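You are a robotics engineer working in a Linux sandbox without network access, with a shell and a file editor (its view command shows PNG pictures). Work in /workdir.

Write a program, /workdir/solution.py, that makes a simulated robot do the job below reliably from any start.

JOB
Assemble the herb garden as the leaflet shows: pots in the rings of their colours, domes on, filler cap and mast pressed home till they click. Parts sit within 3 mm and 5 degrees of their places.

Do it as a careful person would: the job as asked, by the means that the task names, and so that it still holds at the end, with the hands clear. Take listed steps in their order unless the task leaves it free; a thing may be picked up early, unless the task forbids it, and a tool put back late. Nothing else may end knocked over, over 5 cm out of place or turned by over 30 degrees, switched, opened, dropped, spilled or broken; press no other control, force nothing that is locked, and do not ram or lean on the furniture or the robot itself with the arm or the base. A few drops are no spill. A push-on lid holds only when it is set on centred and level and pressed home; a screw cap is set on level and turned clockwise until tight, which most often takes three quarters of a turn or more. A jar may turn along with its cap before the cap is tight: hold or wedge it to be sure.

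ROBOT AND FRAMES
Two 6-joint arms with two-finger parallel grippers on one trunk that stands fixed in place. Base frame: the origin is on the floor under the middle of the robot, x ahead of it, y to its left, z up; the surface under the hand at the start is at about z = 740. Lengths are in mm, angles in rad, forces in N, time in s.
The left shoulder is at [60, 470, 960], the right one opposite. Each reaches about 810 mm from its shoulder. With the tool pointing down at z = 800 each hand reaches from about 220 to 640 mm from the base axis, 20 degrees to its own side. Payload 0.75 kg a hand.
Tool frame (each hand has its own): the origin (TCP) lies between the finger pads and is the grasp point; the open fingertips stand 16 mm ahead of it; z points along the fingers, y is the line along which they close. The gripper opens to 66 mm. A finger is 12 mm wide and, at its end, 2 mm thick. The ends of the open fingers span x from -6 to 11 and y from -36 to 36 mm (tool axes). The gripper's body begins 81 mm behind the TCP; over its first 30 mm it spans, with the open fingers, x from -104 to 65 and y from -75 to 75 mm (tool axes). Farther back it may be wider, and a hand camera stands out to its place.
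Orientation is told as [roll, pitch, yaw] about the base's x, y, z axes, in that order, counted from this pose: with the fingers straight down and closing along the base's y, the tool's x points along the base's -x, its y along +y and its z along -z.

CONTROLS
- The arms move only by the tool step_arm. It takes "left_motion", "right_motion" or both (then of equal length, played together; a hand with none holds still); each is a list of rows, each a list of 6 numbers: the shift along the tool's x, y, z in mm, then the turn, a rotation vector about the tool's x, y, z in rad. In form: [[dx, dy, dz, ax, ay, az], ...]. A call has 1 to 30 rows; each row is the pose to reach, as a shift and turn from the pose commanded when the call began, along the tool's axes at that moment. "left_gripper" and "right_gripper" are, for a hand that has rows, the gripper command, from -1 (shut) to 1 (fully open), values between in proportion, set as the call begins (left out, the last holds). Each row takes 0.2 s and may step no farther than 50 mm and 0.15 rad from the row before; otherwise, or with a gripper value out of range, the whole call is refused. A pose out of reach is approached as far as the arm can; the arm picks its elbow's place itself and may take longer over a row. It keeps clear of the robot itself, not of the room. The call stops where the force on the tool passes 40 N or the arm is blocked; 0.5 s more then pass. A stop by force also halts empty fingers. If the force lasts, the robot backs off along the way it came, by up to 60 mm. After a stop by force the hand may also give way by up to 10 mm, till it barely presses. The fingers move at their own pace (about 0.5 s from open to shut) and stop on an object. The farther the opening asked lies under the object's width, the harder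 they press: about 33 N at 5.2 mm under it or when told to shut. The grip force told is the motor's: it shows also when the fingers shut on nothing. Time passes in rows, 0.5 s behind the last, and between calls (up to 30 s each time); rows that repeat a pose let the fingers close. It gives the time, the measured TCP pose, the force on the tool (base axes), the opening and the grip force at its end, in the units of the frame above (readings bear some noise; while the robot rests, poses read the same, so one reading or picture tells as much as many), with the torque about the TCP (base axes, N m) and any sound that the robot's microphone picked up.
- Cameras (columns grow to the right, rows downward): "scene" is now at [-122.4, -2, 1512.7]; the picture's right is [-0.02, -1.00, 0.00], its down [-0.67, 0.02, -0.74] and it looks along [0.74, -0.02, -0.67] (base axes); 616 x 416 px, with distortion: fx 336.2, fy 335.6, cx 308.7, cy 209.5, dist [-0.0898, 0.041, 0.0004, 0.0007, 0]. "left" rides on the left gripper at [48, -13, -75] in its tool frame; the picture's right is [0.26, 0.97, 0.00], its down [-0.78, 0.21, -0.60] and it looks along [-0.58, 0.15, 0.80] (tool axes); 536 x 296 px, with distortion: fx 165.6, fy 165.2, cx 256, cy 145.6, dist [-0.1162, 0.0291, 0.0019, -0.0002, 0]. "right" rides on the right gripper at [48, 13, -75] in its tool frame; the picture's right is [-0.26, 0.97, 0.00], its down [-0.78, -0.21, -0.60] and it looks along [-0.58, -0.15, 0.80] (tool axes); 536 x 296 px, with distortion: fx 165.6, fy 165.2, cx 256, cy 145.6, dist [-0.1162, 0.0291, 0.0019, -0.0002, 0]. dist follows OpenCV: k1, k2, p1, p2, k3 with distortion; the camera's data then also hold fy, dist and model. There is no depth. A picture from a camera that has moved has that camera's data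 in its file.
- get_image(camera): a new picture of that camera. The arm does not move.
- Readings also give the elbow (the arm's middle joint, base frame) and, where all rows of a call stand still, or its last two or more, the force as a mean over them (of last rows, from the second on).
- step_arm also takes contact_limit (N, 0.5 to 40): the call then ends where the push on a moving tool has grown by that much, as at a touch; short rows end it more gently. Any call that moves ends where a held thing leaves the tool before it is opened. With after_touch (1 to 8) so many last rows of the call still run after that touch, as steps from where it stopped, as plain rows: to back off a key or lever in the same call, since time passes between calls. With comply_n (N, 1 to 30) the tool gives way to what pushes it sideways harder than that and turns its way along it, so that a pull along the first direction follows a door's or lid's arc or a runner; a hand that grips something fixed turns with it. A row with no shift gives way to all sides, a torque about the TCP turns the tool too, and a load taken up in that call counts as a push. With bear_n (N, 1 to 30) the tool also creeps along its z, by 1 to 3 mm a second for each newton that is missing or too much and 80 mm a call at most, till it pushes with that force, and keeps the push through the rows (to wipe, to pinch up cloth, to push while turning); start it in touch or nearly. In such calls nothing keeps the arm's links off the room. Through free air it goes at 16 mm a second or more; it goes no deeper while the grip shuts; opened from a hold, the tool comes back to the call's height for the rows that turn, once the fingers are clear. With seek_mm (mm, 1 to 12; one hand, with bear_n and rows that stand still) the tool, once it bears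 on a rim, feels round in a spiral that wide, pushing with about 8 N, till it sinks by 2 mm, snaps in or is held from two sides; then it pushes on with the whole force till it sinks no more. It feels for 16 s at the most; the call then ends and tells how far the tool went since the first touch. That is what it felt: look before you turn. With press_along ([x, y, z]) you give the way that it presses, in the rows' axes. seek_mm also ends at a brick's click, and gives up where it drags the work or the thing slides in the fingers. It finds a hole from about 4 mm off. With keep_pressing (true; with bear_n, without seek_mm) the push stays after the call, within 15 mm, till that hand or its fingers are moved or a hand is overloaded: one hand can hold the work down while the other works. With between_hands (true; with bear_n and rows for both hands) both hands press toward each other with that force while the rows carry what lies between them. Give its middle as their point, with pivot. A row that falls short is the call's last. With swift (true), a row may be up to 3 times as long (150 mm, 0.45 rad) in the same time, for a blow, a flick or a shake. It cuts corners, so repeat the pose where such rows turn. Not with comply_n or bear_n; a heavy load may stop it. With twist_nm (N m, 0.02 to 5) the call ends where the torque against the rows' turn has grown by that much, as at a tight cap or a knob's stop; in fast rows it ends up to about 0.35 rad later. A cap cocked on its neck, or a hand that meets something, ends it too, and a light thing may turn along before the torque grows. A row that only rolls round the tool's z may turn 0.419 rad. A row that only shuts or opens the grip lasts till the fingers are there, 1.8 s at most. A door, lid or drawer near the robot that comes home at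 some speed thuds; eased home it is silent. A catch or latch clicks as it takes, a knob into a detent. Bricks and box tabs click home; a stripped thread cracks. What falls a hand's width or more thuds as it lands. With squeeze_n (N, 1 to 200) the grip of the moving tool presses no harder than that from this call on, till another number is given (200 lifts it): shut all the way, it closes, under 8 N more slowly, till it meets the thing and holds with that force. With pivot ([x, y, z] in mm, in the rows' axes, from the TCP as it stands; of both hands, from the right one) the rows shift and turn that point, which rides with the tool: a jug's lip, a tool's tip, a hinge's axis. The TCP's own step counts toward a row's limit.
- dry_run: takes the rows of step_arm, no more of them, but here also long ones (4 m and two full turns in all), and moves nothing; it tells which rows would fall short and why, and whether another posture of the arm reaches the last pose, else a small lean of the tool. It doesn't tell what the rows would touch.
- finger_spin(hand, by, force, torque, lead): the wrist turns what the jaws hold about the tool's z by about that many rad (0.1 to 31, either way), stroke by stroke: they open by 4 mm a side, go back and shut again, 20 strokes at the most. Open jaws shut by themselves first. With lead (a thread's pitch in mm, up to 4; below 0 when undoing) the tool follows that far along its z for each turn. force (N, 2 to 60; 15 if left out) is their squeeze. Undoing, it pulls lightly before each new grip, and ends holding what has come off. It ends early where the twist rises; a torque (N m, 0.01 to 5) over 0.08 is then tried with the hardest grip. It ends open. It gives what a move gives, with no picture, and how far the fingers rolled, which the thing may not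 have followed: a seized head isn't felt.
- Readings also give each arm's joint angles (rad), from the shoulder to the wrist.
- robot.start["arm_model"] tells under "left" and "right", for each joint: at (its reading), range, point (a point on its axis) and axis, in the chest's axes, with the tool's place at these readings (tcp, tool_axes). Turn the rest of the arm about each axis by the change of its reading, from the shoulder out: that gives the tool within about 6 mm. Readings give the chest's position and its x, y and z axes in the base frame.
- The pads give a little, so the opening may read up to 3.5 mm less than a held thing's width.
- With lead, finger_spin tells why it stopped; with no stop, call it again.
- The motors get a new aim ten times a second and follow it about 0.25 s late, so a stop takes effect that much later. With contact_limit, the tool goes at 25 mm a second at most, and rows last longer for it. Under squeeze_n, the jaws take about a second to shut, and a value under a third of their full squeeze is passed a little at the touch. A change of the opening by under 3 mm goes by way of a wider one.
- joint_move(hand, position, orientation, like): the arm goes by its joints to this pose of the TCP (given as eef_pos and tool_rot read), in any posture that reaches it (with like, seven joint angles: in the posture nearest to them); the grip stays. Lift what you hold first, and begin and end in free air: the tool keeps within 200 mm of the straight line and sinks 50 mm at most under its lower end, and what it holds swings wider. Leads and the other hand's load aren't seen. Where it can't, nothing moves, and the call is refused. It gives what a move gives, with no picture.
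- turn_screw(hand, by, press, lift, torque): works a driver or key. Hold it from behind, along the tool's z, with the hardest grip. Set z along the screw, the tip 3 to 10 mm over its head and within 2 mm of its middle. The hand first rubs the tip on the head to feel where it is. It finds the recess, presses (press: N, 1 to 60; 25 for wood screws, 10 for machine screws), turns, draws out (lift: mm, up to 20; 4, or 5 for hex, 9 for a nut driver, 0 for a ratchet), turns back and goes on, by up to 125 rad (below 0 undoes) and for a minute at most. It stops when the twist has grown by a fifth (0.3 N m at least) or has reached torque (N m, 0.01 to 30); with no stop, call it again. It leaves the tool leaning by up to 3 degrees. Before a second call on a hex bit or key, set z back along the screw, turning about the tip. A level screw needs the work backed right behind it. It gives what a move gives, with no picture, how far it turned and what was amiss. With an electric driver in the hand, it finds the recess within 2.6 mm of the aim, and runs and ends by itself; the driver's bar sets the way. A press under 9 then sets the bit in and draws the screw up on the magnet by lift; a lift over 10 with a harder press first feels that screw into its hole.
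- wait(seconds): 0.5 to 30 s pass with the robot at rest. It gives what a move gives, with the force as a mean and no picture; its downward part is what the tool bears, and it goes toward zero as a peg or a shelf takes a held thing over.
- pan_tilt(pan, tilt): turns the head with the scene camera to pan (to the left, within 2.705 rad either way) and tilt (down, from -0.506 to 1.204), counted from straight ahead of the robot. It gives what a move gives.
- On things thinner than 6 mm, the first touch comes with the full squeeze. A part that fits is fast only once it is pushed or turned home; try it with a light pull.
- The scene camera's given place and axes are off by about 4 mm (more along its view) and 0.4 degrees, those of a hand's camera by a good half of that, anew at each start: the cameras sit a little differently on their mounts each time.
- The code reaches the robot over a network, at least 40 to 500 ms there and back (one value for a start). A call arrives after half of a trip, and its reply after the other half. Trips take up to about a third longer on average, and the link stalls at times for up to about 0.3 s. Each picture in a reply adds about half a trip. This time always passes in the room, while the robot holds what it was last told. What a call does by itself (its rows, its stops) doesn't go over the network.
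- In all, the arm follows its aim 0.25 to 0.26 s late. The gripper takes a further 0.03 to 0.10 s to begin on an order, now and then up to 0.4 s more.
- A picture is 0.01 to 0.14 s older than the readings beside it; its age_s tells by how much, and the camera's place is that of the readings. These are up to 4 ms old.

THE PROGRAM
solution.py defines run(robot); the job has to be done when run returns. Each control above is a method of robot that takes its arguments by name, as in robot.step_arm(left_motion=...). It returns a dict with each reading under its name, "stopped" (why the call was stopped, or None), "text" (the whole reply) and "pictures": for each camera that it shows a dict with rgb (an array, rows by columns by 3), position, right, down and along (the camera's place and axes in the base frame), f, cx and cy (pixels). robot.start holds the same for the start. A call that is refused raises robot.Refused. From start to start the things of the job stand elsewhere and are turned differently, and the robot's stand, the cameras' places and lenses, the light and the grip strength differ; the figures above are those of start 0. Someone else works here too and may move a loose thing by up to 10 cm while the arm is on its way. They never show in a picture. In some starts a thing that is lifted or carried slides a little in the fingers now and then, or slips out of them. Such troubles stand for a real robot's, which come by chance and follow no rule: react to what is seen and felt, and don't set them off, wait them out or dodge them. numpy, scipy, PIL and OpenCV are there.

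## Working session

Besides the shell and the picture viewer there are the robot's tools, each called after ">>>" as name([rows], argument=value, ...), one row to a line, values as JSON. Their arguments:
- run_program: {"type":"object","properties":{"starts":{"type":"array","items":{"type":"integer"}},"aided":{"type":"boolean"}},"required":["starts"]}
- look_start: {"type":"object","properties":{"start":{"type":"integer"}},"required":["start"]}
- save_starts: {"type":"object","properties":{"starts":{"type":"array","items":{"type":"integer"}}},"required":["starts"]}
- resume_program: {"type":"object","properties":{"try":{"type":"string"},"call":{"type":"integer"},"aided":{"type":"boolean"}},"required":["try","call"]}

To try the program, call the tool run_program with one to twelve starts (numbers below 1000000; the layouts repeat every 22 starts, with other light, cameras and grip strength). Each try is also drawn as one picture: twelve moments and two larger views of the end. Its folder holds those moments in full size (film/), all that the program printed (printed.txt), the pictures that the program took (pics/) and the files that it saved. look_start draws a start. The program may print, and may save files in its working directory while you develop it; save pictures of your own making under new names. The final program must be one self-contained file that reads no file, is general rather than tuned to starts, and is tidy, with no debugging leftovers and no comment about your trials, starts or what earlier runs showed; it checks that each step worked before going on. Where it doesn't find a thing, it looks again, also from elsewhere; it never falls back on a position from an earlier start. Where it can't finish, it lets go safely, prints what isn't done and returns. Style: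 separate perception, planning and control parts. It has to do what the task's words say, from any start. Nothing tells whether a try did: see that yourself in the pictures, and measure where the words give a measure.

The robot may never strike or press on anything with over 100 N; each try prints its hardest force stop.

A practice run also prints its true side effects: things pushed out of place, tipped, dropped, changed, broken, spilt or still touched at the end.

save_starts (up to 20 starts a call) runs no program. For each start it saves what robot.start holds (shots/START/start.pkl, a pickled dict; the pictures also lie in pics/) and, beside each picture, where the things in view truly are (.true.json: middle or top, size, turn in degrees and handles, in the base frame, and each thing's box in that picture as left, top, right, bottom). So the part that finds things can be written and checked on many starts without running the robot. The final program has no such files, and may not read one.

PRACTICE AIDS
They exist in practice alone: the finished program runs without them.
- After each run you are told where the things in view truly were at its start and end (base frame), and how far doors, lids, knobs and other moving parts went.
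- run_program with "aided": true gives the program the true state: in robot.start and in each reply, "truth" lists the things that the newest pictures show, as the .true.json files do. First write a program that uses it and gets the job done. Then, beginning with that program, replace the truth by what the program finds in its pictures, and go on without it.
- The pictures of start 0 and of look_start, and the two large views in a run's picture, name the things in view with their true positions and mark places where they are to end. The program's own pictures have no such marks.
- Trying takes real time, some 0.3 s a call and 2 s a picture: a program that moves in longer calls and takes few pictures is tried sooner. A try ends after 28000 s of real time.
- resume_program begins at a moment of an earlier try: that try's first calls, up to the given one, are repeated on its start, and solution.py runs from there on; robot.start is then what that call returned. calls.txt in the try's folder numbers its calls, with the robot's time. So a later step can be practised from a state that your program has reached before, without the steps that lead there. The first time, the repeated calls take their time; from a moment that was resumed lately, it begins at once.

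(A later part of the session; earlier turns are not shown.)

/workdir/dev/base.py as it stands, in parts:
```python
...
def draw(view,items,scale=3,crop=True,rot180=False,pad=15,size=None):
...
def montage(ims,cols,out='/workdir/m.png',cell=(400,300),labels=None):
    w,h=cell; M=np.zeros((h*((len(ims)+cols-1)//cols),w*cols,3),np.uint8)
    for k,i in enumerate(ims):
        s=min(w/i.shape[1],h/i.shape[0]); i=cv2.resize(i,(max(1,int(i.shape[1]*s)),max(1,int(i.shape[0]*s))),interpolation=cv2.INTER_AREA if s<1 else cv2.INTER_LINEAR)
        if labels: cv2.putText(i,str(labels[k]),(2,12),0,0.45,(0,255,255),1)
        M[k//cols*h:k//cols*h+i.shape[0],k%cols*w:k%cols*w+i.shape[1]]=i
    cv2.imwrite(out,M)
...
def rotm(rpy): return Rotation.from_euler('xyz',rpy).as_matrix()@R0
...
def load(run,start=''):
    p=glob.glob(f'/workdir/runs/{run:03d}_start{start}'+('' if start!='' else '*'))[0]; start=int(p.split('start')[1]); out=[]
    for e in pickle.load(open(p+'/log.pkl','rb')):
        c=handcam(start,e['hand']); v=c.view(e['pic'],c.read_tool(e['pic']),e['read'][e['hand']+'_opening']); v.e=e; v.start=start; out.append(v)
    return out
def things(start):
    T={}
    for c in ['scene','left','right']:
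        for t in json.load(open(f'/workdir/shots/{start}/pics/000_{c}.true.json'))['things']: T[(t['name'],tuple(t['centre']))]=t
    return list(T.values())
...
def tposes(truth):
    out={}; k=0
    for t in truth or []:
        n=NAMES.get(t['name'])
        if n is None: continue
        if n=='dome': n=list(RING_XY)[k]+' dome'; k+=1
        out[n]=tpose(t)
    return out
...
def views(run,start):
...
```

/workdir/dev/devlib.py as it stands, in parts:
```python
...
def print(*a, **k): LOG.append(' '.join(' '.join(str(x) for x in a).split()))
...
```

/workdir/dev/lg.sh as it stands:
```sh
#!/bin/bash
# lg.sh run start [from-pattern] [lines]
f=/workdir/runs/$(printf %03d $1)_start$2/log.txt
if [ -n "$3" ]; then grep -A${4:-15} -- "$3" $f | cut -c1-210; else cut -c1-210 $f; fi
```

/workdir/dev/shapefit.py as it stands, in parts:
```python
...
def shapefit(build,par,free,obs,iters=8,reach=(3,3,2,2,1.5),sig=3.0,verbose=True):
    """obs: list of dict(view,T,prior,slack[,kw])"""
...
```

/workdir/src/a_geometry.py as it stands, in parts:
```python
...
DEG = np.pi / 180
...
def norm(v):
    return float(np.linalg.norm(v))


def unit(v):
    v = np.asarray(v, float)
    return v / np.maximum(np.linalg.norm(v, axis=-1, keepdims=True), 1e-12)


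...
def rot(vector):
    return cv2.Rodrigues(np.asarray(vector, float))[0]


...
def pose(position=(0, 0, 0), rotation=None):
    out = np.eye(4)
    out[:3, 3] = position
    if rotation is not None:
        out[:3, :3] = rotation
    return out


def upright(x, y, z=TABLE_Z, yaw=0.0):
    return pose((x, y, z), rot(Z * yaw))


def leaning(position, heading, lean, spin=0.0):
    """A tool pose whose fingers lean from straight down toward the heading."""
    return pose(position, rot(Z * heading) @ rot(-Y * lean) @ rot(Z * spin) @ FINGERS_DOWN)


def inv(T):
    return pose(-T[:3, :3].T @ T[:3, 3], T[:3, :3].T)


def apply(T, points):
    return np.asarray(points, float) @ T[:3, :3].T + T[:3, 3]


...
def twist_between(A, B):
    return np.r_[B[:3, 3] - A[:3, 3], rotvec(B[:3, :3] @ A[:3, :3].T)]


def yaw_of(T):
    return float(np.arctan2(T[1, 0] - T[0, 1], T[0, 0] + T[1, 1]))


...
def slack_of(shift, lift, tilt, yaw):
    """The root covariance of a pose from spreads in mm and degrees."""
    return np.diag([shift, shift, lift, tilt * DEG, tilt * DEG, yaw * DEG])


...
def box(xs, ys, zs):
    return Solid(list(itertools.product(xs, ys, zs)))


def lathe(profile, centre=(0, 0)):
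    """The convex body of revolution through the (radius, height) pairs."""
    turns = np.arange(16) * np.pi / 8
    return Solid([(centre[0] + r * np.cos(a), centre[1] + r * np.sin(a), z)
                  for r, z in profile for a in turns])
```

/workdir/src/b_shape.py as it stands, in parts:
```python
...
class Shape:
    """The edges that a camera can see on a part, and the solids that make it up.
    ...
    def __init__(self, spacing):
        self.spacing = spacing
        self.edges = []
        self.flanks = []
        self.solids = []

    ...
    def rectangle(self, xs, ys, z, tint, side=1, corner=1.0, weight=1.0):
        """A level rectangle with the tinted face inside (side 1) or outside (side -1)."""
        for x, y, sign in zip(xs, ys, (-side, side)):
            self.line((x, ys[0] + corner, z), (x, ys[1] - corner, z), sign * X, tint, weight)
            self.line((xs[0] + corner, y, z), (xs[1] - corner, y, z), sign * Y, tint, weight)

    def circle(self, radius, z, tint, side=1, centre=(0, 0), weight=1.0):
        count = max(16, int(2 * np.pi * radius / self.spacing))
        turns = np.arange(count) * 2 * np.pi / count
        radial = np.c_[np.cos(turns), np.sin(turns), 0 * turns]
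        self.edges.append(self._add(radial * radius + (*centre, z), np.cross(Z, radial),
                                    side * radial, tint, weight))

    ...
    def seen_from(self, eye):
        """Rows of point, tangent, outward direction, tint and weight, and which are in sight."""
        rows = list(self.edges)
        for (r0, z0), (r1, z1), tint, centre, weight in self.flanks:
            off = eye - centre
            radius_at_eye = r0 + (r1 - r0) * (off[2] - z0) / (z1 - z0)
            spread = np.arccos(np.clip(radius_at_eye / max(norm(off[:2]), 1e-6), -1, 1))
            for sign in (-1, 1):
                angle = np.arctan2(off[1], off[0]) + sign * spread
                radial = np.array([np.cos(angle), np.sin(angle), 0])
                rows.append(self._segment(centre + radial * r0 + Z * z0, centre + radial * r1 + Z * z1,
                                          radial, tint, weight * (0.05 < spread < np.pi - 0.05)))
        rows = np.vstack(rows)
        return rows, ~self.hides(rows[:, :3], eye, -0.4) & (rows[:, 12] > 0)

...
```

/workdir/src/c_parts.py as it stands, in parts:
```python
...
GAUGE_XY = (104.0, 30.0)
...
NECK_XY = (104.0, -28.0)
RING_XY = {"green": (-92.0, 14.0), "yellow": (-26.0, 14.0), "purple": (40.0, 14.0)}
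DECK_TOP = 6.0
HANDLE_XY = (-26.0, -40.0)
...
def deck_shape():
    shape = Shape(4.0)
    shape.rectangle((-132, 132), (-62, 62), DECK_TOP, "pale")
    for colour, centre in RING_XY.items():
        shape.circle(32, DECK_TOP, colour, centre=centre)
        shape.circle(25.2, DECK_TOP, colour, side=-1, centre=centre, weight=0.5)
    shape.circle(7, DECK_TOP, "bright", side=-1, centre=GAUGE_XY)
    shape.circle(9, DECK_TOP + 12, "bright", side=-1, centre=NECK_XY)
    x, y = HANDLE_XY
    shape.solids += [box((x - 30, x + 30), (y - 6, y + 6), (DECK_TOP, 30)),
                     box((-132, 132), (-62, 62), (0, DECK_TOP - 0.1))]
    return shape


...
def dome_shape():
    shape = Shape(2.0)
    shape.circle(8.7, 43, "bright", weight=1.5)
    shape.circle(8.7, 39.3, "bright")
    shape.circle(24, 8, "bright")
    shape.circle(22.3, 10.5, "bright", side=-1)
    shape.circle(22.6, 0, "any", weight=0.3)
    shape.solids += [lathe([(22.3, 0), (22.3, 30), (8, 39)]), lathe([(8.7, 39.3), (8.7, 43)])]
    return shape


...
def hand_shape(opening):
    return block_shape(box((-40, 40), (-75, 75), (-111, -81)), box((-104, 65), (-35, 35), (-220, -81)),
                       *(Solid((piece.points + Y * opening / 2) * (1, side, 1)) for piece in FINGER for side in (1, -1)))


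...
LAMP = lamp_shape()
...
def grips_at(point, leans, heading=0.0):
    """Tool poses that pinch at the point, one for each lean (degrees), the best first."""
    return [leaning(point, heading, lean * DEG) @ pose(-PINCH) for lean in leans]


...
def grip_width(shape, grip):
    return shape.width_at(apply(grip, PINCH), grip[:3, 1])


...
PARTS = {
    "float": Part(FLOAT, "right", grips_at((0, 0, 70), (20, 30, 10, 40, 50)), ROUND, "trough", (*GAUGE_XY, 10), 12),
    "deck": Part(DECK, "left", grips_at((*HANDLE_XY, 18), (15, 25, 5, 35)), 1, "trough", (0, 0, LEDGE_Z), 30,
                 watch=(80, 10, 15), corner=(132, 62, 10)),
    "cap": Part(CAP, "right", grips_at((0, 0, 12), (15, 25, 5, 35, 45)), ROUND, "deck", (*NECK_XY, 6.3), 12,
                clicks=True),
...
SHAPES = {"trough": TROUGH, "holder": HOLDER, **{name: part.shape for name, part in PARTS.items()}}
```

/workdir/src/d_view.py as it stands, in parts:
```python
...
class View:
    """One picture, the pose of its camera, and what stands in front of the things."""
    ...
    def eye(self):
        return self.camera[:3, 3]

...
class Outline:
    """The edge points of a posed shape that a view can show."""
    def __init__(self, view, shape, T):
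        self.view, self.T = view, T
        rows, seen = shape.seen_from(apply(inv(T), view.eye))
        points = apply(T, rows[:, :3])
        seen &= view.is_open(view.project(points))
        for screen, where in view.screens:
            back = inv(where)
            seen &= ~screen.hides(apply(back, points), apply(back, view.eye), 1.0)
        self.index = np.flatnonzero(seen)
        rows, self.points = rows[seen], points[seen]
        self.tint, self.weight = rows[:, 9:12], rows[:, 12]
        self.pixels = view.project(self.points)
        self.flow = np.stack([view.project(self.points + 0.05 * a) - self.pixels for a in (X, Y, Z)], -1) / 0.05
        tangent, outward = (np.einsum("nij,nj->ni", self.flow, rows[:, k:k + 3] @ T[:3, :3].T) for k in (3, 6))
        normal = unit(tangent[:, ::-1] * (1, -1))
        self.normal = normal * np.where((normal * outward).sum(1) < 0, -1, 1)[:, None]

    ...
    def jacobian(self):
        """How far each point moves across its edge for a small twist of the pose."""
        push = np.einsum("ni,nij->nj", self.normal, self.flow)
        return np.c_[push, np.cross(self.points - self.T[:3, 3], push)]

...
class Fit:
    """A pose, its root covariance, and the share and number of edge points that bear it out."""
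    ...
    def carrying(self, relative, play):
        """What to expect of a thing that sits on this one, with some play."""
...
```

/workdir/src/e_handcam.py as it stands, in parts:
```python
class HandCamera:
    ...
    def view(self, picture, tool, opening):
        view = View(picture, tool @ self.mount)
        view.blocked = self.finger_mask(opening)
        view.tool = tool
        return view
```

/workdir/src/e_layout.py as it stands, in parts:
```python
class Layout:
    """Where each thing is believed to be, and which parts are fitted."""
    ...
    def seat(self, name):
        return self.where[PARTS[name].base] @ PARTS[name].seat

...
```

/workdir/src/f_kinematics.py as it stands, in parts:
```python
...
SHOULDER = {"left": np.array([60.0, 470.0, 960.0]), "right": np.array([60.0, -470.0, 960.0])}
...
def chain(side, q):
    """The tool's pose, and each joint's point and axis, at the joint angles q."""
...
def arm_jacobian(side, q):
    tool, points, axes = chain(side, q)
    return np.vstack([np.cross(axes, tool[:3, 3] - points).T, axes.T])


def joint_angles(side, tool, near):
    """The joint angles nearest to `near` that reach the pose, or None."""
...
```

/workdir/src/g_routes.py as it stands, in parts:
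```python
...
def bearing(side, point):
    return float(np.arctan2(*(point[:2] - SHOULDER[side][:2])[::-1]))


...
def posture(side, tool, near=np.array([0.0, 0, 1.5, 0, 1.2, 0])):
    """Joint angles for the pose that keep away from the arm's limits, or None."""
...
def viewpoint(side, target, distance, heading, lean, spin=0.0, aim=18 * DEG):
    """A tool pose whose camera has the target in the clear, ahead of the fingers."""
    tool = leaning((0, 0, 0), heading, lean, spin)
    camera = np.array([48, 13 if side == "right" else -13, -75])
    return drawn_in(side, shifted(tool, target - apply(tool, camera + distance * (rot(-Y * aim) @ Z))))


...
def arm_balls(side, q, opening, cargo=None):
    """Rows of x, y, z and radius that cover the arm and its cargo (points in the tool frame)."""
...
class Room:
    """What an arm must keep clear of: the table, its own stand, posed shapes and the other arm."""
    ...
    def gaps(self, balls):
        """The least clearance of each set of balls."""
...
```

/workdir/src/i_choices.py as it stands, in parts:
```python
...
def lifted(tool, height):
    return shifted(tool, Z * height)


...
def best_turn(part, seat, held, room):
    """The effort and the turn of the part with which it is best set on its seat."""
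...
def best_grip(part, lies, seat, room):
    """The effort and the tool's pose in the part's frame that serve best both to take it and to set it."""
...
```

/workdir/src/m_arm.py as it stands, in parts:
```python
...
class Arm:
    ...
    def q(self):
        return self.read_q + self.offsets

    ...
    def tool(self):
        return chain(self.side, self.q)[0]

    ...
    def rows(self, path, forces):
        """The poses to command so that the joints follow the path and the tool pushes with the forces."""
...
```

View /workdir/m.png

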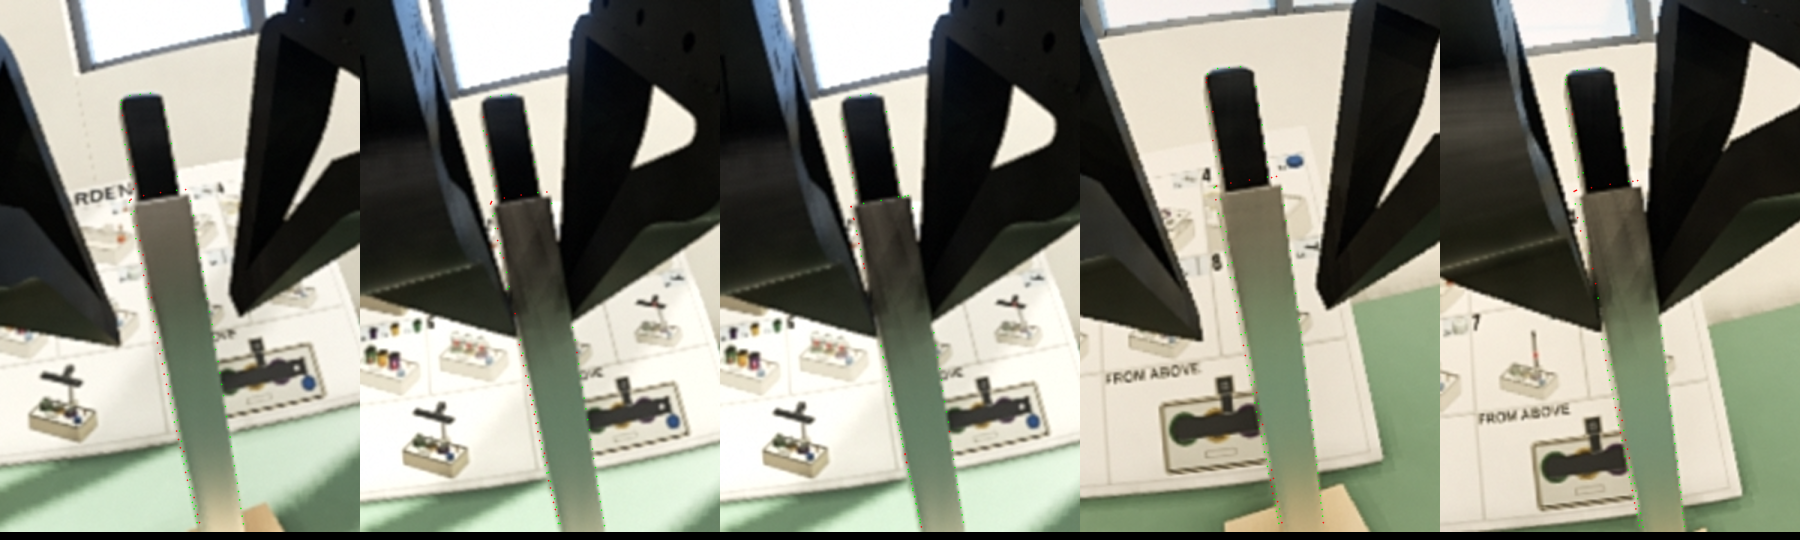

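```bash
cd /workdir; python - <<'E'
def sub(f,a,b):
    s=open(f).read(); assert a in s,(f,a); open(f,'w').write(s.replace(a,b))
sub('src/b_shape.py','''        self.edges = []
''','''        self.edges = []
        self.far_edges = []
''')
sub('src/b_shape.py','''    def circle(self''','''    def plate(self, xs, ys, zs, tint):
        """A plate whose sides look like its top, so that only its outline shows."""
        self.rectangle(xs, ys, zs[1], tint)
        self.far_edges += [self.edges.pop() for _ in range(4)]
        self.rectangle(xs, ys, zs[0], tint)
        self.solids.append(box(xs, ys, (zs[0], zs[1] - 0.1)))

    def circle(self''')
sub('src/b_shape.py','''        rows = list(self.edges)
''','''        rows = self.edges + [edge for edge in self.far_edges if (eye - edge[0, :3]) @ edge[0, 6:9] < 0]
''')
E
cat > dev/geo8.py <<'E'
from shapefit import *
def deck(p):
    S=Shape(4.0); S.plate((-p['L'],p['L']),(-p['W'],p['W']),(p['b'],6),'pale')
    for c,xy in RING_XY.items():
        S.circle(32,p['rz'],c,centre=xy); S.circle(p['ri'],p['rz'],c,side=-1,centre=xy,weight=0.5)
    S.circle(p['gr'],6,'bright',side=-1,centre=(p['gx'],p['gy']))
    n=(p['nx'],p['ny'])
    S.circle(p['ni'],p['nh'],'bright',side=-1,centre=n); S.circle(p['no'],6,'dark',centre=n)
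    S.solids+=[box((-56,4),(-46,-34),(6,30)),lathe([(p['no']-0.3,6),(p['no']-0.3,p['nh']-3),(p['ni']+2,p['nh']-0.1)],n)]
    return S
par=dict(L=132,W=62,b=0,rz=6,ri=25.2,gr=7,gx=104,gy=30,nx=104,ny=-28,ni=9,nh=18,no=13); obs=[]
for s in (1,2,7,14,15,21):
    V=views(14,s)
    ks=[k for k,v in enumerate(V) if v.tag=='deck' and v.hand=='right'][:3]+[k for k,v in enumerate(V) if v.tag=='deck' and v.hand=='left'][:2]
    for k in ks:
        v=V[k]; f=[x for x in v.e.get('fits',[]) if x[0]=='deck']
        if not f or (s==21 and k>40): continue
        obs.append(dict(view=v,T=f[-1][1],prior=f[-1][1],slack=slack_of(3,3,1,1)))
par=shapefit(deck,par,list(par),obs,iters=6,reach=(2.5,2,2,1.5))
montage([draw(obs[k]['view'],[(deck(par),obs[k]['T'])],scale=5,pad=5,rot180=True) for k in (0,1,6,11)],2,cell=(700,480))
E
cd dev; python geo8.py
```

```text
L=132.71(0.19) W=62.17(0.05) b=1.05(0.21) rz=6.35(0.06) ri=24.86(0.04) gr=6.85(0.07) gx=103.98(0.14) gy=29.95(0.10) nx=103.95(0.13) ny=-27.89(0.08) ni=9.06(0.06) nh=18.14(0.10) no=12.87(0.09)
support [0.79 0.96 0.93 0.95 0.97 0.8  0.85 0.89 0.95 0.96 0.78 0.96 0.93 0.95 0.96 0.79 0.88 0.9  0.96 0.97 0.77 0.89 0.91 0.95 0.97 0.78 0.93 0.95] rms 0.19
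```

View /workdir/m.png

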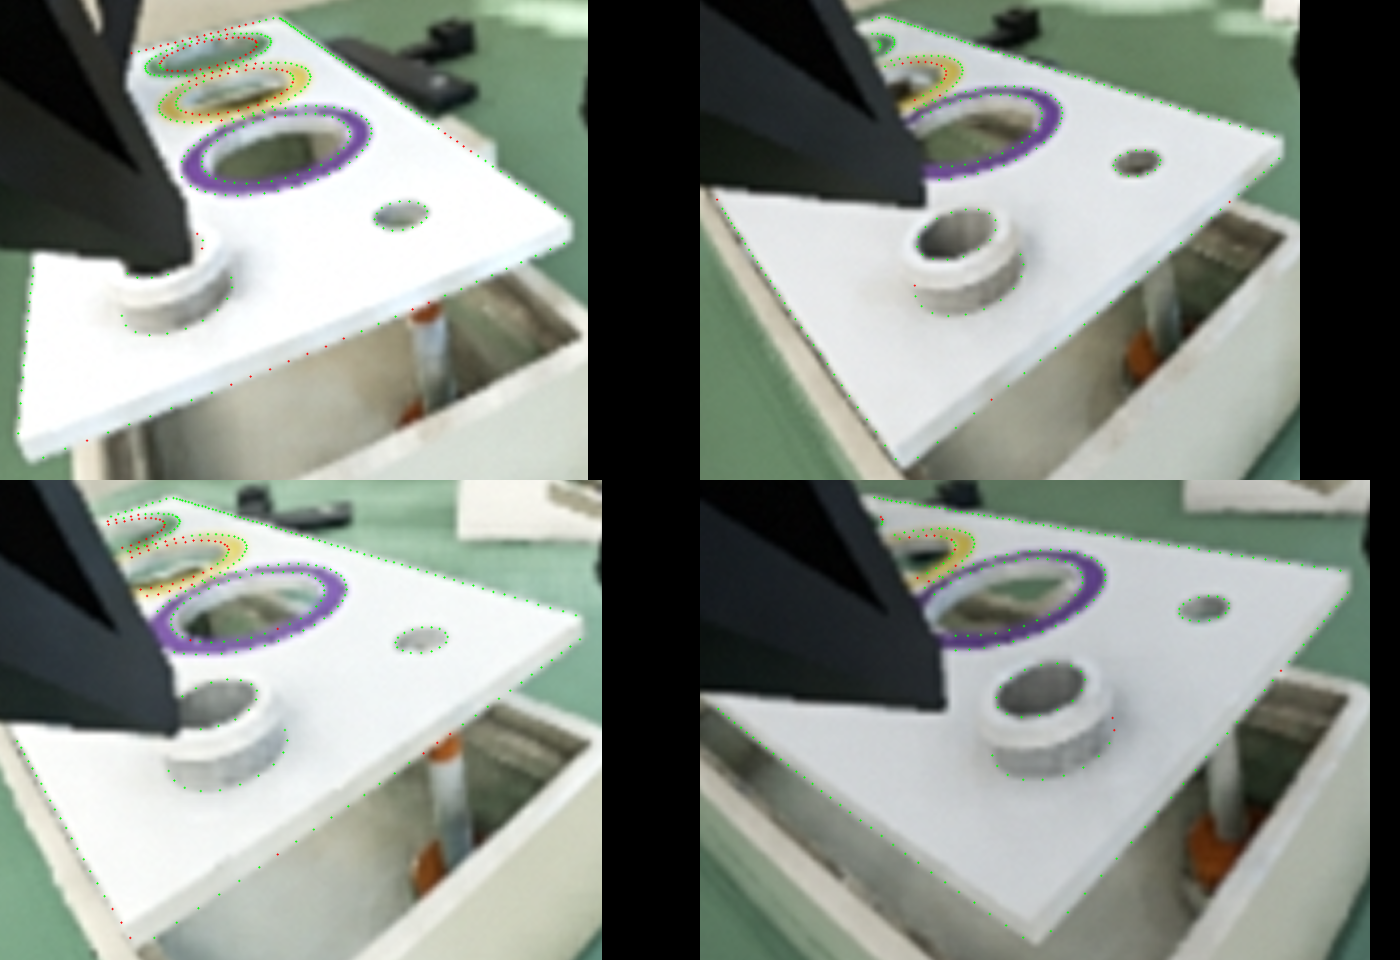

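```bash
cd /workdir; python - <<'E'
def sub(f,a,b):
    s=open(f).read(); assert a in s,(f,a); open(f,'w').write(s.replace(a,b))
sub('src/c_parts.py','''    shape.rectangle((-132, 132), (-62, 62), DECK_TOP, "pale")
    for colour, centre in RING_XY.items():
        shape.circle(32, DECK_TOP, colour, centre=centre)
        shape.circle(25.2, DECK_TOP, colour, side=-1, centre=centre, weight=0.5)
    shape.circle(7, DECK_TOP, "bright", side=-1, centre=GAUGE_XY)
    shape.circle(9, DECK_TOP + 12, "bright", side=-1, centre=NECK_XY)
    x, y = HANDLE_XY
    shape.solids += [box((x - 30, x + 30), (y - 6, y + 6), (DECK_TOP, 30)),
                     box((-132, 132), (-62, 62), (0, DECK_TOP - 0.1))]
''','''    shape.plate((-132.3, 132.3), (-62.1, 62.1), (0.7, DECK_TOP), "pale")
    for colour, centre in RING_XY.items():
        shape.circle(32, DECK_TOP + 0.3, colour, centre=centre)
        shape.circle(24.9, DECK_TOP + 0.3, colour, side=-1, centre=centre, weight=0.5)
    shape.circle(6.9, DECK_TOP, "bright", side=-1, centre=GAUGE_XY, weight=2)
    shape.circle(9, 18, "bright", side=-1, centre=NECK_XY, weight=2)
    shape.circle(12.9, DECK_TOP, "dark", centre=NECK_XY)
    x, y = HANDLE_XY
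    shape.solids += [box((x - 30, x + 30), (y - 6, y + 6), (DECK_TOP, 30)),
                     lathe([(12.6, DECK_TOP), (12.6, 15), (11, 18)], NECK_XY)]
''')
sub('src/d_view.py','''        self.tint, self.weight = rows[:, 9:12], rows[:, 12]
        self.pixels''','''        self.pixels''')
sub('src/d_view.py','''        normal = unit(tangent''','''        self.tint = rows[:, 9:12]
        self.weight = rows[:, 12] * (shape.spacing * np.linalg.norm(tangent, axis=1) / 2).clip(0.2, 1)
        normal = unit(tangent''')
sub('src/c_parts.py','lathe([(22.3, 0), (22.3, 30), (8, 39)])','lathe([(23.5, 0), (23.5, 26), (8, 39)])')
E
cat > dev/vp.py <<'E'
from base import *
V=views(14,15); cam={h:[v for v in V if v.hand==h and v.e['opening']>64][0] for h in SHOULDER}
def fake(h,tool):
    v=cam[h]; w=View.__new__(View); w.__dict__.update(v.__dict__); w.camera=tool@v.e['mount']; return w
def cov(view,shape,T,screens,prior):
    view.screens=screens; o=Outline(view,shape,T); H=np.linalg.inv(prior@prior.T)
    if len(o): J=o.jacobian(); H=H+0.1*J.T@(J*o.weight[:,None])
    return Fit(T,np.linalg.cholesky(np.linalg.inv(H)))
name=sys.argv[1]; part=PARTS[name]; side='left' if part.hand=='right' else 'right'; res={}
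for tr in (upright(360,0,740,-90*DEG),upright(360,-20,740,-110*DEG)):
    lay=Layout(); lay.where=tposes(things(15)); lay.where['trough']=tr
    for n in PARTS:
        if n==name: break
        lay.where[n]=lay.seat(n)
    home=arm_balls(side,posture(side,leaning(SHOULDER[side]+(280,0,70),0,0)),66)
    c,g=best_grip(part,lay.where[name] if name!='lamp' else upright(600,300,740,-90*DEG),lay.seat(name),Room(lay.things(name),home)); seat=lay.seat(name)
    g=best_turn(part,seat,inv(g),Room(lay.things(name),home))[1]@g
    T=lifted(seat,part.entry+4); tool=T@g; op=grip_width(part.shape,g)
    room=Room(lay.things(name)+[(hand_shape(op),tool),(part.shape,T),(part.shape,lifted(T,18)),(hand_shape(op),lifted(tool,18))],arm_balls(part.hand,posture(part.hand,tool),op))
    key={'deck':[(132,62,0),(-132,62,0),(104,30,0)],'mast':[(0,0,0)],'lamp':[(0,39.5,0)]}[name]
    target=apply(seat,part.watch)
    for d,turn,lean,aim in itertools.product((120,150,180),(-40,-20,0,20,40),(-5,5,15,25,35,50),(18,5,-10)):
        tp=viewpoint(side,target,d,bearing(side,target)+turn*DEG,lean*DEG,0,aim*DEG); q=posture(side,tp); k=(d,turn,lean,aim)
        if q is None or room.gaps([arm_balls(side,q,66)])[0]<20: res.setdefault(k,[]).append(99); continue
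        v=fake(side,tp); hand=[(hand_shape(op),tool)]
        a=cov(v,part.shape,T,lay.things(name)+hand,slack_of(2.5,2,1.5,1.5))
        b=cov(v,SHAPES[part.base],lay.where[part.base],lay.things(name,part.base)+hand+[(part.shape,T)],slack_of(3,2,0.7,1))
        e=[]
        for p in key:
            sa=a.carrying(pose(p),np.eye(6)*1e-4).slack; sb=b.carrying(inv(b.T)@T@pose(p),np.eye(6)*1e-4).slack
            C=sa@sa.T+sb@sb.T; e.append(np.sqrt(C[0,0]+C[1,1]+0.3*C[2,2]))
        res.setdefault(k,[]).append(np.mean(e))
R=sorted(res.items(),key=lambda kv:max(kv[1]))
for k,e in R[:14]: print(k,np.array(e))
for k in ((150,20,25,18),(150,-20,35,18)): print('now',k,np.array(res[k]))
E
cd dev; (python vp.py deck > /tmp/a.txt; python vp.py lamp > /tmp/c.txt) & python vp.py mast > /tmp/b.txt; wait; paste /tmp/a.txt /tmp/b.txt /tmp/c.txt
```

```text
(180, 40, 50, 5) [2.78 3.  ]	(180, 20, 50, 5) [2.68 2.58]	(180, 40, 50, 5) [3.09 3.02]
(120, -40, -5, 18) [99 99]	(180, -20, 50, 5) [2.64 2.75]	(120, -40, -5, 18) [99 99]
(120, -40, -5, 5) [99 99]	(180, -40, 50, 5) [2.77 2.65]	(120, -40, -5, 5) [99 99]
(120, -40, -5, -10) [99 99]	(120, -40, -5, 18) [99 99]	(120, -40, -5, -10) [99 99]
(120, -40, 5, 18) [99 99]	(120, -40, -5, 5) [99 99]	(120, -40, 5, 18) [99 99]
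(120, -40, 5, 5) [99 99]	(120, -40, -5, -10) [99 99]	(120, -40, 5, 5) [99 99]
(120, -40, 5, -10) [99 99]	(120, -40, 5, 18) [99 99]	(120, -40, 5, -10) [99 99]
(120, -40, 15, 18) [99 99]	(120, -40, 5, 5) [99 99]	(120, -40, 15, 18) [99 99]
(120, -40, 15, 5) [99 99]	(120, -40, 5, -10) [99 99]	(120, -40, 15, 5) [99 99]
(120, -40, 15, -10) [99 99]	(120, -40, 15, 18) [99 99]	(120, -40, 15, -10) [99 99]
(120, -40, 25, 18) [99 99]	(120, -40, 15, 5) [99 99]	(120, -40, 25, 18) [99 99]
(120, -40, 25, 5) [99 99]	(120, -40, 15, -10) [99 99]	(120, -40, 25, 5) [99 99]
(120, -40, 25, -10) [99 99]	(120, -40, 25, 18) [99 99]	(120, -40, 25, -10) [99 99]
(120, -40, 35, 18) [99 99]	(120, -40, 25, 5) [99 99]	(120, -40, 35, 18) [99 99]
now (150, 20, 25, 18) [99 99]	now (150, 20, 25, 18) [99 99]	now (150, 20, 25, 18) [99 99]
now (150, -20, 35, 18) [99 99]	now (150, -20, 35, 18) [99 99]	now (150, -20, 35, 18) [99 99]
```

```bash
cd /workdir/dev; sed -i 's/        if q is None or room.gaps(\[arm_balls(side,q,66)\])\[0\]<20: res.setdefault(k,\[\]).append(99); continue/        gap=-100 if q is None else room.gaps([arm_balls(side,q,66)])[0]\n        if gap<14: res.setdefault(k,[]).append(100-gap); continue/; s/itertools.product((120,150,180)/itertools.product((140,170,200,230)/' vp.py;  (python vp.py deck > /tmp/a.txt; python vp.py lamp > /tmp/c.txt) 2>/dev/null & python vp.py mast > /tmp/b.txt 2>/dev/null; wait; paste /tmp/a.txt /tmp/b.txt /tmp/c.txt
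```

```text
(200, 40, 25, 18) [1.99 1.81]	(230, 0, 35, 18) [2.25 2.27]	(200, 40, 35, 5) [2.95 2.76]
(200, 20, 25, 18) [2.04 2.  ]	(230, 20, 35, 18) [2.28 2.37]	(170, 40, 50, 5) [2.99 2.92]
(230, 0, 25, 18) [2.03 2.16]	(200, 0, 35, 18) [2.43 2.16]	(200, 40, 35, 18) [3.13 2.98]
(200, 0, 35, 18) [2.02 2.2 ]	(230, 20, 50, 5) [2.47 2.44]	(230, 40, 35, 5) [3.22 3.02]
(230, 0, 35, 5) [2.07 2.21]	(200, -20, 35, 18) [2.64 2.45]	(230, 40, 25, 18) [3.26 3.01]
(200, 40, 35, 18) [2.21 2.05]	(170, 20, 50, 5) [2.63 2.7 ]	(230, -40, 15, -10) [3.24 3.29]
(200, 20, 35, 18) [2.23 2.24]	(170, -20, 50, 5) [2.61 2.7 ]	(200, 40, 50, 5) [3.29 3.16]
(230, 40, 25, 18) [2.29 2.04]	(170, -40, 50, 5) [2.71 2.6 ]	(230, 40, 35, 18) [3.37 3.22]
(230, 20, 25, 18) [2.15 2.3 ]	(230, -20, 35, 18) [2.72 2.38]	(230, 40, 15, 18) [3.45 3.18]
(230, 0, 35, 18) [2.38 2.38]	(200, -20, 50, 5) [2.71 2.79]	(230, 40, 50, 5) [3.55 3.32]
(230, -20, 35, 18) [2.44 2.36]	(200, 20, 50, 5) [2.8  2.42]	(200, 40, 50, 18) [3.6 3.5]
(230, 40, 35, 18) [2.49 2.34]	(230, -20, 50, 5) [2.81 2.79]	(230, -20, -5, 18) [3.65 3.42]
(230, 20, 35, 18) [2.38 2.52]	(200, -40, 35, 18) [2.83 2.7 ]	(230, 0, 5, 5) [3.67 3.48]
(230, 20, 35, 5) [2.2  2.61]	(200, -40, 50, 5) [2.87 2.73]	(230, -20, -5, 5) [3.7  3.52]
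```

```bash
cd /workdir/dev; cat > q17.py <<'E'
from base import *
V=views(14,1); prev=None
for k in list(range(54,66))+list(range(71,79)):
    v=V[k]; f=v.e['fits']; D=[x for x in f if x[0]=='deck'][-1][1]; C=[x for x in f if x[0]=='cap'][-1][1]; seat=D@PARTS['cap'].seat
    off=(C-seat)[:3,3]; cur=(off,C[:3,3],seat[:3,3],v.e['read_q'])
    if prev: print(k,'off',off,'seen move',off-prev[0],'read move',cur[1]-prev[1],'dq mrad',(cur[3]-prev[3])*1000)
    prev=cur
E
python q17.py
```

```text
55 off [ 0.92  0.3  22.56] seen move [  0.25   1.   -11.31] read move [  0.3    0.94 -11.3 ] dq mrad [  0.09   0.35  46.12   1.55 -83.36  -6.43]
56 off [ 1.28  0.52 15.6 ] seen move [ 0.36  0.22 -6.96] read move [ 0.54  0.38 -6.67] dq mrad [ -0.11   7.25  15.28  -0.83 -33.93   0.02]
57 off [ 1.03  0.37 15.03] seen move [-0.25 -0.15 -0.57] read move [-0.24 -0.26 -0.4 ] dq mrad [ 0.12 -0.    1.27  0.02 -0.74 -0.17]
58 off [ 2.16  3.52 10.23] seen move [ 1.12  3.16 -4.8 ] read move [ 1.02  3.14 -5.06] dq mrad [  2.33  10.06   8.81   1.24 -43.11   2.85]
59 off [ 2.7  -0.16 23.06] seen move [ 0.55 -3.68 12.82] read move [ 0.43 -3.34 11.96] dq mrad [ -21.03 -100.97  150.58   59.12 -197.38  -65.9 ]
60 off [ 0.81  1.43 16.36] seen move [-1.9   1.58 -6.7 ] read move [-1.68  1.53 -6.45] dq mrad [ 12.67  12.28   7.73 -27.16 -24.63  29.9 ]
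61 off [ 0.28  0.07 15.83] seen move [-0.52 -1.35 -0.53] read move [-0.42 -1.16 -0.77] dq mrad [ 0.19  0.62  0.48 -3.93  4.59 10.68]
62 off [1.78 2.37 8.71] seen move [ 1.49  2.29 -7.12] read move [ 1.99  2.87 -6.56] dq mrad [ -0.83  19.68   2.65   8.9  -41.76  -5.55]
63 off [ 3.89  1.84 22.21] seen move [ 2.11 -0.53 13.49] read move [ 1.59 -0.53 13.04] dq mrad [ -27.41  -92.15  167.08  204.61 -259.25 -209.32]
64 off [ 0.29  0.44 15.94] seen move [-3.61 -1.4  -6.27] read move [-3.33 -1.5  -6.38] dq mrad [  17.02   14.2    -8.64 -107.3    18.8   102.98]
65 off [0.71 0.56 2.54] seen move [  0.43   0.12 -13.39] read move [  1.19   0.57 -14.47] dq mrad [  1.81  37.34   5.3   -0.02 -45.67  -2.58]
71 off [-0.85 -1.35 33.58] seen move [-1.57 -1.9  31.04] read move [-2.2  -1.96 31.87] dq mrad [-10.49 -84.36  -7.25  35.1   93.13 -26.5 ]
72 off [-0.35 -1.75 19.79] seen move [  0.5  -0.4 -13.8] read move [  0.37  -0.79 -13.65] dq mrad [  1.62  33.92   1.37  -8.45 -23.75   5.88]
73 off [ 2.09  1.48 16.14] seen move [ 2.44  3.23 -3.65] read move [ 2.44  3.2  -3.19] dq mrad [  1.87  13.77   0.11   2.31 -31.85  -0.55]
74 off [ 1.62  1.22 16.3 ] seen move [-0.46 -0.26  0.17] read move [-0.53 -0.45 -0.24] dq mrad [ 0.47 -1.13  2.   -1.47  0.73 -8.3 ]
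75 off [ 1.21  1.08 16.87] seen move [-0.41 -0.14  0.56] read move [-0.33 -0.    0.51] dq mrad [ 0.23 -2.23  2.11  4.1  -1.58 -2.98]
76 off [ 1.26  0.6  16.81] seen move [ 0.04 -0.48 -0.06] read move [-0.01 -0.19  0.03] dq mrad [  2.54  -0.71   0.4  -19.32  -0.13  18.39]
77 off [ 1.08  0.72 17.31] seen move [-0.18  0.13  0.5 ] read move [-0.12 -0.01  0.42] dq mrad [ 0.19 -0.71 -0.16 -0.06  0.18 -0.08]
78 off [0.82 1.11 2.39] seen move [ -0.26   0.39 -14.92] read move [  0.23   1.1  -15.74] dq mrad [  1.99  41.01   7.11  22.57 -50.62 -22.66]
```

```bash
cd /workdir/dev; cat > jd.py <<'E'
from base import *
def jdata(run,s):
    L=pickle.load(open(f'/workdir/runs/{run:03d}_start{s}/log.pkl','rb')); out=[]; cmd={}; q={}; cq={}
    def rd(o,h):
        T=pose(o[h+'_eef_pos'],rotm(o[h+'_tool_rot'])); r=np.delete(o[h+'_joint angles'],2); sc=np.array([1,1,1,200,200,200.]); J=arm_jacobian(h,r)*sc[:,None]
        return r+np.linalg.solve(J.T@J+100*np.eye(6),J.T@(twist_between(chain(h,r)[0],T)*sc))
    for i,c in enumerate(L['calls']):
        o=c['out']
        if c['name']=='joint_move':
            h=c['args']['hand']; cmd[h]=leaning(c['args']['position'],0,0); q[h]=rd(o,h); cq[h]=joint_angles(h,cmd[h],q[h])
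        if c['name']=='step_arm':
            for h in SHOULDER:
                if h+'_motion' in c['args']:
                    rows=np.array(c['args'][h+'_motion']); Ts=[cmd[h]@pose(r[:3],rot(r[3:])) for r in rows]; cmd[h]=Ts[-1]; n=rd(o,h); cs=[cq[h]]
                    for T in Ts:
                        a=joint_angles(h,T,cs[-1]); cs.append(cs[-1] if a is None else a)
                    out.append(dict(i=i,h=h,tag=c['tag'],q0=q[h],q=n,c0=cq[h],c=cs[-1],cs=np.array(cs),F=np.array(o[h+'_contact_force']),n=len(rows),s=s)); q[h]=n; cq[h]=cs[-1]
    return out
if __name__=='__main__':
    for d in jdata(14,1):
        if d['tag']=='cap' and d['i']<190: print(d['i'],d['n'],'dcmd',np.round((d['c']-d['c0'])*1000,1)[:5],'dq',np.round((d['q']-d['q0'])*1000,1)[:5],'lead',np.round((d['c']-d['q'])*1000,1)[:5],'F',d['F'])
E
python jd.py | tail -42
```

```text
119 3 dcmd [0. 0. 0. 0. 0.] dq [-0.2  1.  -0.7  4.6  3. ] lead [ 1.  -8.1 -5.9 -2.1 -1.3] F [-4.  -2.2  1.8]
120 6 dcmd [   0.1 -114.4  -22.     1.3   93.9] dq [  0.4 -74.2  -9.   -0.5  85.2] lead [  0.7 -48.3 -18.8  -0.4   7.4] F [-0.8 -0.5 -2.5]
122 26 dcmd [ 686.8 -390.3  600.8    3.6 -152.1] dq [ 684.8 -432.3  577.6    1.3 -136.4] lead [ 2.8 -6.3  4.4  1.8 -8.4] F [0.3 0.8 1.3]
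124 3 dcmd [  0.7 -11.8  43.2  -1.1 -81.1] dq [  0.7  -0.2  47.4   0.2 -84.6] lead [  2.8 -17.9   0.2   0.5  -4.8] F [0.3 1.9 0.9]
126 2 dcmd [  0.1  21.4  13.9  -1.1 -29.5] dq [  0.9   6.9  17.1  -1.2 -36.3] lead [ 2.  -3.3 -3.   0.6  2. ] F [0.9 1.  1.9]
128 2 dcmd [ -0.3 -36.8   1.2   0.5  -3.9] dq [ 0.3  0.3  1.  -0.2 -0.3] lead [  1.4 -40.5  -2.9   1.4  -1.6] F [ 2.7  2.7 -1.9]
130 5 dcmd [ -1.3  63.7  13.7   2.6 -43.8] dq [  2.2  10.6   7.7  -0.9 -42.6] lead [-2.1 12.6  3.2  4.9 -2.7] F [-0.9 -2.  12.9]
132 3 dcmd [  1.8 -64.4 -27.6  -1.3  28.5] dq [  0.4 -10.2 -13.2   2.1  23.7] lead [ -0.8 -41.6 -11.2   1.5   2. ] F [-0.4  0.3 -3.1]
133 6 dcmd [ -21.3  -88.3  174.1   55.1 -225.8] dq [ -21.5  -91.4  163.9   59.1 -220.6] lead [ -0.6 -38.5  -1.1  -2.5  -3.2] F [ 3.3  3.9 -1.4]
135 2 dcmd [ 13.9  49.    6.2 -25.1 -20.7] dq [ 12.4  12.3   7.  -25.1 -24.2] lead [ 1.  -1.8 -1.9 -2.6  0.4] F [1.  0.7 1.6]
137 2 dcmd [ -1.6 -32.5  -1.1  -0.1   6.9] dq [ 0.   0.5  2.  -5.5  3.3] lead [ -0.6 -34.7  -5.    2.8   4. ] F [ 1.3  1.5 -0.8]
139 5 dcmd [ -6.3  68.2   9.5  10.6 -50.7] dq [ -0.3  20.    1.3   9.5 -39.7] lead [-6.7 13.4  3.3  3.9 -7. ] F [-4.5 -4.1 13.7]
141 3 dcmd [  1.3 -67.2 -27.9  -6.4  36.3] dq [ -5.1 -13.2 -14.2   0.7  28.6] lead [ -0.2 -40.6 -10.5  -3.2   0.8] F [ 0.1  0.8 -3.4]
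142 8 dcmd [ -23.8  -75.5  193.3  212.1 -295. ] dq [ -22.3  -78.1  180.   203.1 -288.5] lead [ -1.7 -38.    2.8   5.8  -5.8] F [ 1.3  3.8 -1.7]
144 3 dcmd [  17.8   51.   -26.9 -107.3   32.2] dq [  16.2   13.5   -7.6 -104.4   20.9] lead [ -0.2  -0.5 -16.5   2.9   5.5] F [-2.6 -3.1  0.6]
146 5 dcmd [  4.4  40.4  19.6 -23.2 -53.4] dq [  2.8  36.5   6.8  -6.  -48.3] lead [  1.3   3.4  -3.7 -14.3   0.4] F [-0.8 -2.9  7.8]
148 10 dcmd [-3.2 15.5  8.  17.4  7.4] dq [-1.4  0.6 -0.8  7.2  2.2] lead [-0.5 18.3  5.1 -4.   5.7] F [-0.9 -0.7 14.4]
149 4 dcmd [  1.1 -55.9 -19.5   4.9  -9.3] dq [ 1.6  0.3 -3.6 -2.4  1.1] lead [ -1.  -37.9 -10.9   3.3  -4.8] F [-0.5 -0.8 -2. ]
151 10 dcmd [ 0.3 65.  22.7 -6.2 14. ] dq [ 0.1  0.9  1.8 -6.9  0.2] lead [-0.8 26.2 10.1  3.9  9. ] F [ 1.1  0.1 19.5]
152 4 dcmd [  1.4 -63.7 -24.6  -2.8 -12.6] dq [ 0.4 -1.  -0.3  3.  -1.5] lead [  0.2 -36.6 -14.2  -1.8  -2.1] F [-1.3 -1.5 -3. ]
154 10 dcmd [-1.7 74.4 32.   3.4 13.6] dq [-1.2  1.   2.4 10.3 -2.6] lead [-0.3 36.8 15.4 -8.7 14.1] F [ 2.2  2.2 25.7]
155 4 dcmd [  0.9 -74.4 -29.9  10.2 -17.7] dq [ 1.4 -0.8  0.3 -6.1 -3. ] lead [ -0.8 -36.8 -14.8   7.6  -0.7] F [-0.1  0.1 -2.4]
157 10 dcmd [-1.3 84.5 38.2 -2.4 15. ] dq [-1.1  0.1  3.2 10.1 -3.6] lead [-1.  47.7 20.2 -5.  17.9] F [-0.4  1.3 30.2]
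158 4 dcmd [  1.7 -85.2 -34.7   6.6 -21.6] dq [-0.2  0.1 -2.3  4.9 -0.5] lead [  0.8 -37.7 -12.2  -3.2  -3.1] F [-0.5 -1.4 -1.4]
160 4 dcmd [ -1.  -49.7 -20.5 -31.7  72.2] dq [  0.4 -49.3 -17.2 -30.6  59.7] lead [ -0.6 -38.1 -15.4  -4.3   9.4] F [-0.5 -0.7 -3.3]
161 18 dcmd [-943.9 -469.4  101.2  -55.5  402.3] dq [-941.3 -506.8  100.3  -61.4  411.5] lead [ -3.3  -0.7 -14.6   1.5   0.3] F [-3.9  0.3 -2. ]
163 23 dcmd [ 933.4  468.7  -80.4  109.3 -368.3] dq [ 929.9  470.5  -92.5  109.4 -367.9] lead [ 0.2 -2.5 -2.5  1.4 -0.1] F [0.5 0.  1.8]
165 3 dcmd [  5.2  34.1  -3.8 -22.6 -33.9] dq [  2.3  33.8   3.3 -10.3 -28. ] lead [  3.2  -2.2  -9.5 -11.   -6. ] F [-1.9 -2.4  1.1]
167 2 dcmd [ -0.4  12.5   6.9  21.  -26. ] dq [  1.6  14.3  -1.1   4.7 -28.9] lead [ 1.1 -4.  -1.6  5.4 -3.1] F [0.6 0.2 1.5]
169 2 dcmd [  0.8 -35.3  -1.1 -13.1   9.8] dq [ 0.4 -0.7  0.9 -0.2  1.6] lead [  1.6 -38.6  -3.6  -7.5   5.1] F [ 2.5  3.3 -2.3]
171 2 dcmd [  1.8  -0.8   2.9 -11.4  -9.7] dq [-0.1 -2.4  3.   2.8 -2.4] lead [  3.4 -37.   -3.6 -21.8  -2.3] F [ 2.3  3.6 -1.6]
173 2 dcmd [ 0.3  1.4 -0.6  1.8  1.9] dq [  2.3  -1.3   2.3 -19.1  -3. ] lead [  1.4 -34.4  -6.5  -0.8   2.6] F [ 1.4  0.7 -3.3]
175 2 dcmd [ 0.6  1.9 -1.5 -1.7 -0.9] dq [ 0.2 -0.8 -0.6 -0.9  1.3] lead [  1.9 -31.7  -7.4  -1.6   0.3] F [ 1.8  1.2 -2. ]
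177 5 dcmd [  0.1  72.9   7.5  24.8 -49.2] dq [  2.8  40.9   7.5  23.9 -52.1] lead [-0.8  0.4 -7.4 -0.8  3.3] F [-2.1 -3.4  7.3]
179 10 dcmd [ 0.5 17.3  5.6 -1.8  7.3] dq [-0.3  1.1 -1.4 -1.7  2.5] lead [-0.  16.6 -0.4 -0.9  8. ] F [-0.9 -3.2 16. ]
180 4 dcmd [  1.9 -49.8 -15.9   1.7 -10.6] dq [-0.1 -0.9  0.  10.5 -0.6] lead [  2.  -32.3 -16.4  -9.7  -1.9] F [-1.1 -3.7 -1.9]
182 10 dcmd [-2.  60.  20.7  1.8 13.8] dq [ 0.1  0.6  0.4 -7.7  0.6] lead [-0.1 27.1  3.9 -0.3 11.3] F [ 0.1 -0.9 19.8]
183 4 dcmd [  2.  -60.3 -20.2   1.1 -13.9] dq [ 0.9 -0.5 -0.9 -5.6  0.8] lead [  0.9 -32.6 -15.4   6.4  -3.3] F [-0.8 -2.7 -1.4]
185 10 dcmd [ -1.2  69.9  26.2 -11.1  17.4] dq [-2.   1.  -0.4  9.1  2.5] lead [  1.8  36.3  11.2 -13.7  11.6] F [ 0.6  0.4 20.1]
186 4 dcmd [  0.1 -69.5 -27.5  14.6 -14.1] dq [ 0.6 -0.5 -1.5  4.1  1.2] lead [  1.3 -32.6 -14.8  -3.3  -3.7] F [-0.9 -3.9 -1.8]
188 10 dcmd [-1.6 79.6 33.4 -1.6 17. ] dq [-2.5  0.2  3.3 12.8 -3.3] lead [  2.3  46.8  15.3 -17.6  16.6] F [ 3.2  2.1 27.1]
189 4 dcmd [ -0.4 -79.9 -31.6  18.5 -19.1] dq [ 0.3 -0.6 -1.4  4.   0.3] lead [  1.6 -32.5 -14.9  -3.1  -2.8] F [-1.4 -2.6 -1.7]
```

```bash
cd /workdir; grep -h '^cal' runs/014_start*/log.txt | cut -c1-110; dev/lg.sh 14 15 '== lamp' 3; cd dev; python - <<'E'
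from jd import *
for d in jdata(14,15):
    if d['tag']=='lamp' and d['i']<408: print(d['i'],d['n'],'c',d['c'],'q',d['q'],'F',d['F'])
d=pickle.load(open('/workdir/shots/0/start.pkl','rb')); print(d['arm_model']['left']['range'])
V=views(14,15); vs=[v for v in V if v.tag=='lamp' and v.hand=='left'][:3]
for v in vs:
    T=v.e['fits'][-1][1]; print(T[:3,3],yaw_of(T)/DEG,[ (np.round(joint_angles('left',T@g,np.array([0,0,1.5,0,1.2,0.])),3)) for g in grips_at((0,4,11),(55,58,61),np.pi/2)])
montage([draw(v,[(LAMP,v.e['fits'][-1][1])],scale=2,crop=False,rot180=True) for v in vs[:2]],2,cell=(800,440))
E
```

```text
cal [array([-0.2 , -0.41, 0.29, 0.75, -0.1 , 1.08]), array([ 0.22, -0.32, 0.12, -0.17, 0.32, 1.63])] trough 0.
cal [array([ 0.5 , -0.3 , -0.01, 0.96, -0.82, 0.91]), array([ 0.31, 0.16, -0.07, -2.9 , 1.48, 5.25])] trough 0
cal [array([ 0.42, -0.41, 0.28, -1.01, -0.98, -0.25]), array([ 0.03, -0.92, 0.81, 1.74, -1.81, 1.01])] trough 
cal [array([-0.2 , -0.85, 0.6 , 2.2 , -0.6 , -0.07]), array([-0.76, -0.25, 0.21, 1.3 , 1.25, -0.96])] trough 0
cal [array([-1.22, -0.37, 0.24, 4.89, -0.99, 0.68]), array([ 1.52, -0.32, 0.3 , -4.81, 1.11, -1.16])] trough 0
cal [array([-0.43, 0.01, 0.04, -0.56, 1.13, -0.6 ]), array([ 1.68, -0.61, 0.88, -2.04, -3.03, -2.56])] trough 
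== lamp: call 394, t=682
SETBACK the left arm cannot reach there lamp 0.59/137 | lamp 0.57/151
== lamp: call 402, t=700
SETBACK the left arm cannot reach there lamp 0.50/122 | lamp 0.59/153
== lamp: call 410, t=718
SETBACK the left arm cannot reach there lamp 0.54/127 | lamp 0.57/157
394 28 c [ 0.23  0.91  1.2   1.14  0.13 -1.19] q [ 0.23  0.92  1.21  1.12  0.13 -1.17] F [-4.   0.1  3.2]
396 5 c [ 0.23  1.09  0.99  0.96  0.16 -1.  ] q [ 0.24  1.11  0.99  0.92  0.16 -0.95] F [-5.  -1.   4.4]
398 3 c [ 0.23  1.09  0.99  0.96  0.16 -1.  ] q [ 0.23  1.11  0.98  0.92  0.16 -0.96] F [-0.3 -0.2  1.2]
399 5 c [ 0.23  0.9   1.18  1.08  0.15 -1.12] q [ 0.23  0.95  1.18  1.11  0.16 -1.15] F [ 4.7 -0.7 -3.8]
400 21 c [-0.01 -0.28  1.95  0.02  1.47 -0.  ] q [-0.   -0.26  1.95  0.02  1.48  0.  ] F [ 1.5  0.5 -1.6]
402 28 c [ 0.23  0.91  1.2   1.15  0.13 -1.2 ] q [ 0.23  0.91  1.22  1.11  0.13 -1.16] F [-2.2  1.   2.7]
404 5 c [ 0.22  1.11  0.95  0.77  0.2  -0.81] q [ 0.23  1.12  0.96  0.77  0.2  -0.81] F [-6.1 -1.   3. ]
406 3 c [ 0.22  1.11  0.95  0.77  0.2  -0.81] q [ 0.23  1.12  0.96  0.82  0.2  -0.86] F [ 2.1 -0.8 -0.4]
407 5 c [ 0.22  0.91  1.15  0.96  0.18 -1.  ] q [ 0.22  0.96  1.16  0.97  0.17 -1.01] F [ 5.6 -0.2 -4.2]
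[[-3.05433, 3.05433], [-1.81514, 1.22173], [0.0, 0.0], [0.03491, 3.10669], [-3.05433, 3.05433], [-1.8326, 2.19911], [-3.05433, 3.05433]]
[761.62 274.29 741.65] -111.05634176428157 [array([ 0.24,  1.18,  0.89,  0.8 ,  0.15, -0.86]), array([ 0.24,  1.18,  0.94,  1.44,  0.12, -1.5 ]), array([ 0.24,  1.18,  0.97, -1.02, -0.14,  0.96])]
[760.92 274.78 742.39] -111.40381355246774 [array([ 0.24,  1.19,  0.85,  0.54,  0.22, -0.6 ]), array([ 0.24,  1.18,  0.9 ,  0.91,  0.15, -0.97]), array([ 0.24,  1.18,  0.94,  1.56,  0.12, -1.63])]
[762.61 274.13 740.88] -111.80189032065265 [array([ 0.24,  1.2 ,  0.85,  0.65,  0.2 , -0.72]), array([ 0.24,  1.19,  0.9 ,  1.08,  0.15, -1.14]), array([ 0.23,  1.19,  0.94, -1.42, -0.14,  1.36])]
```

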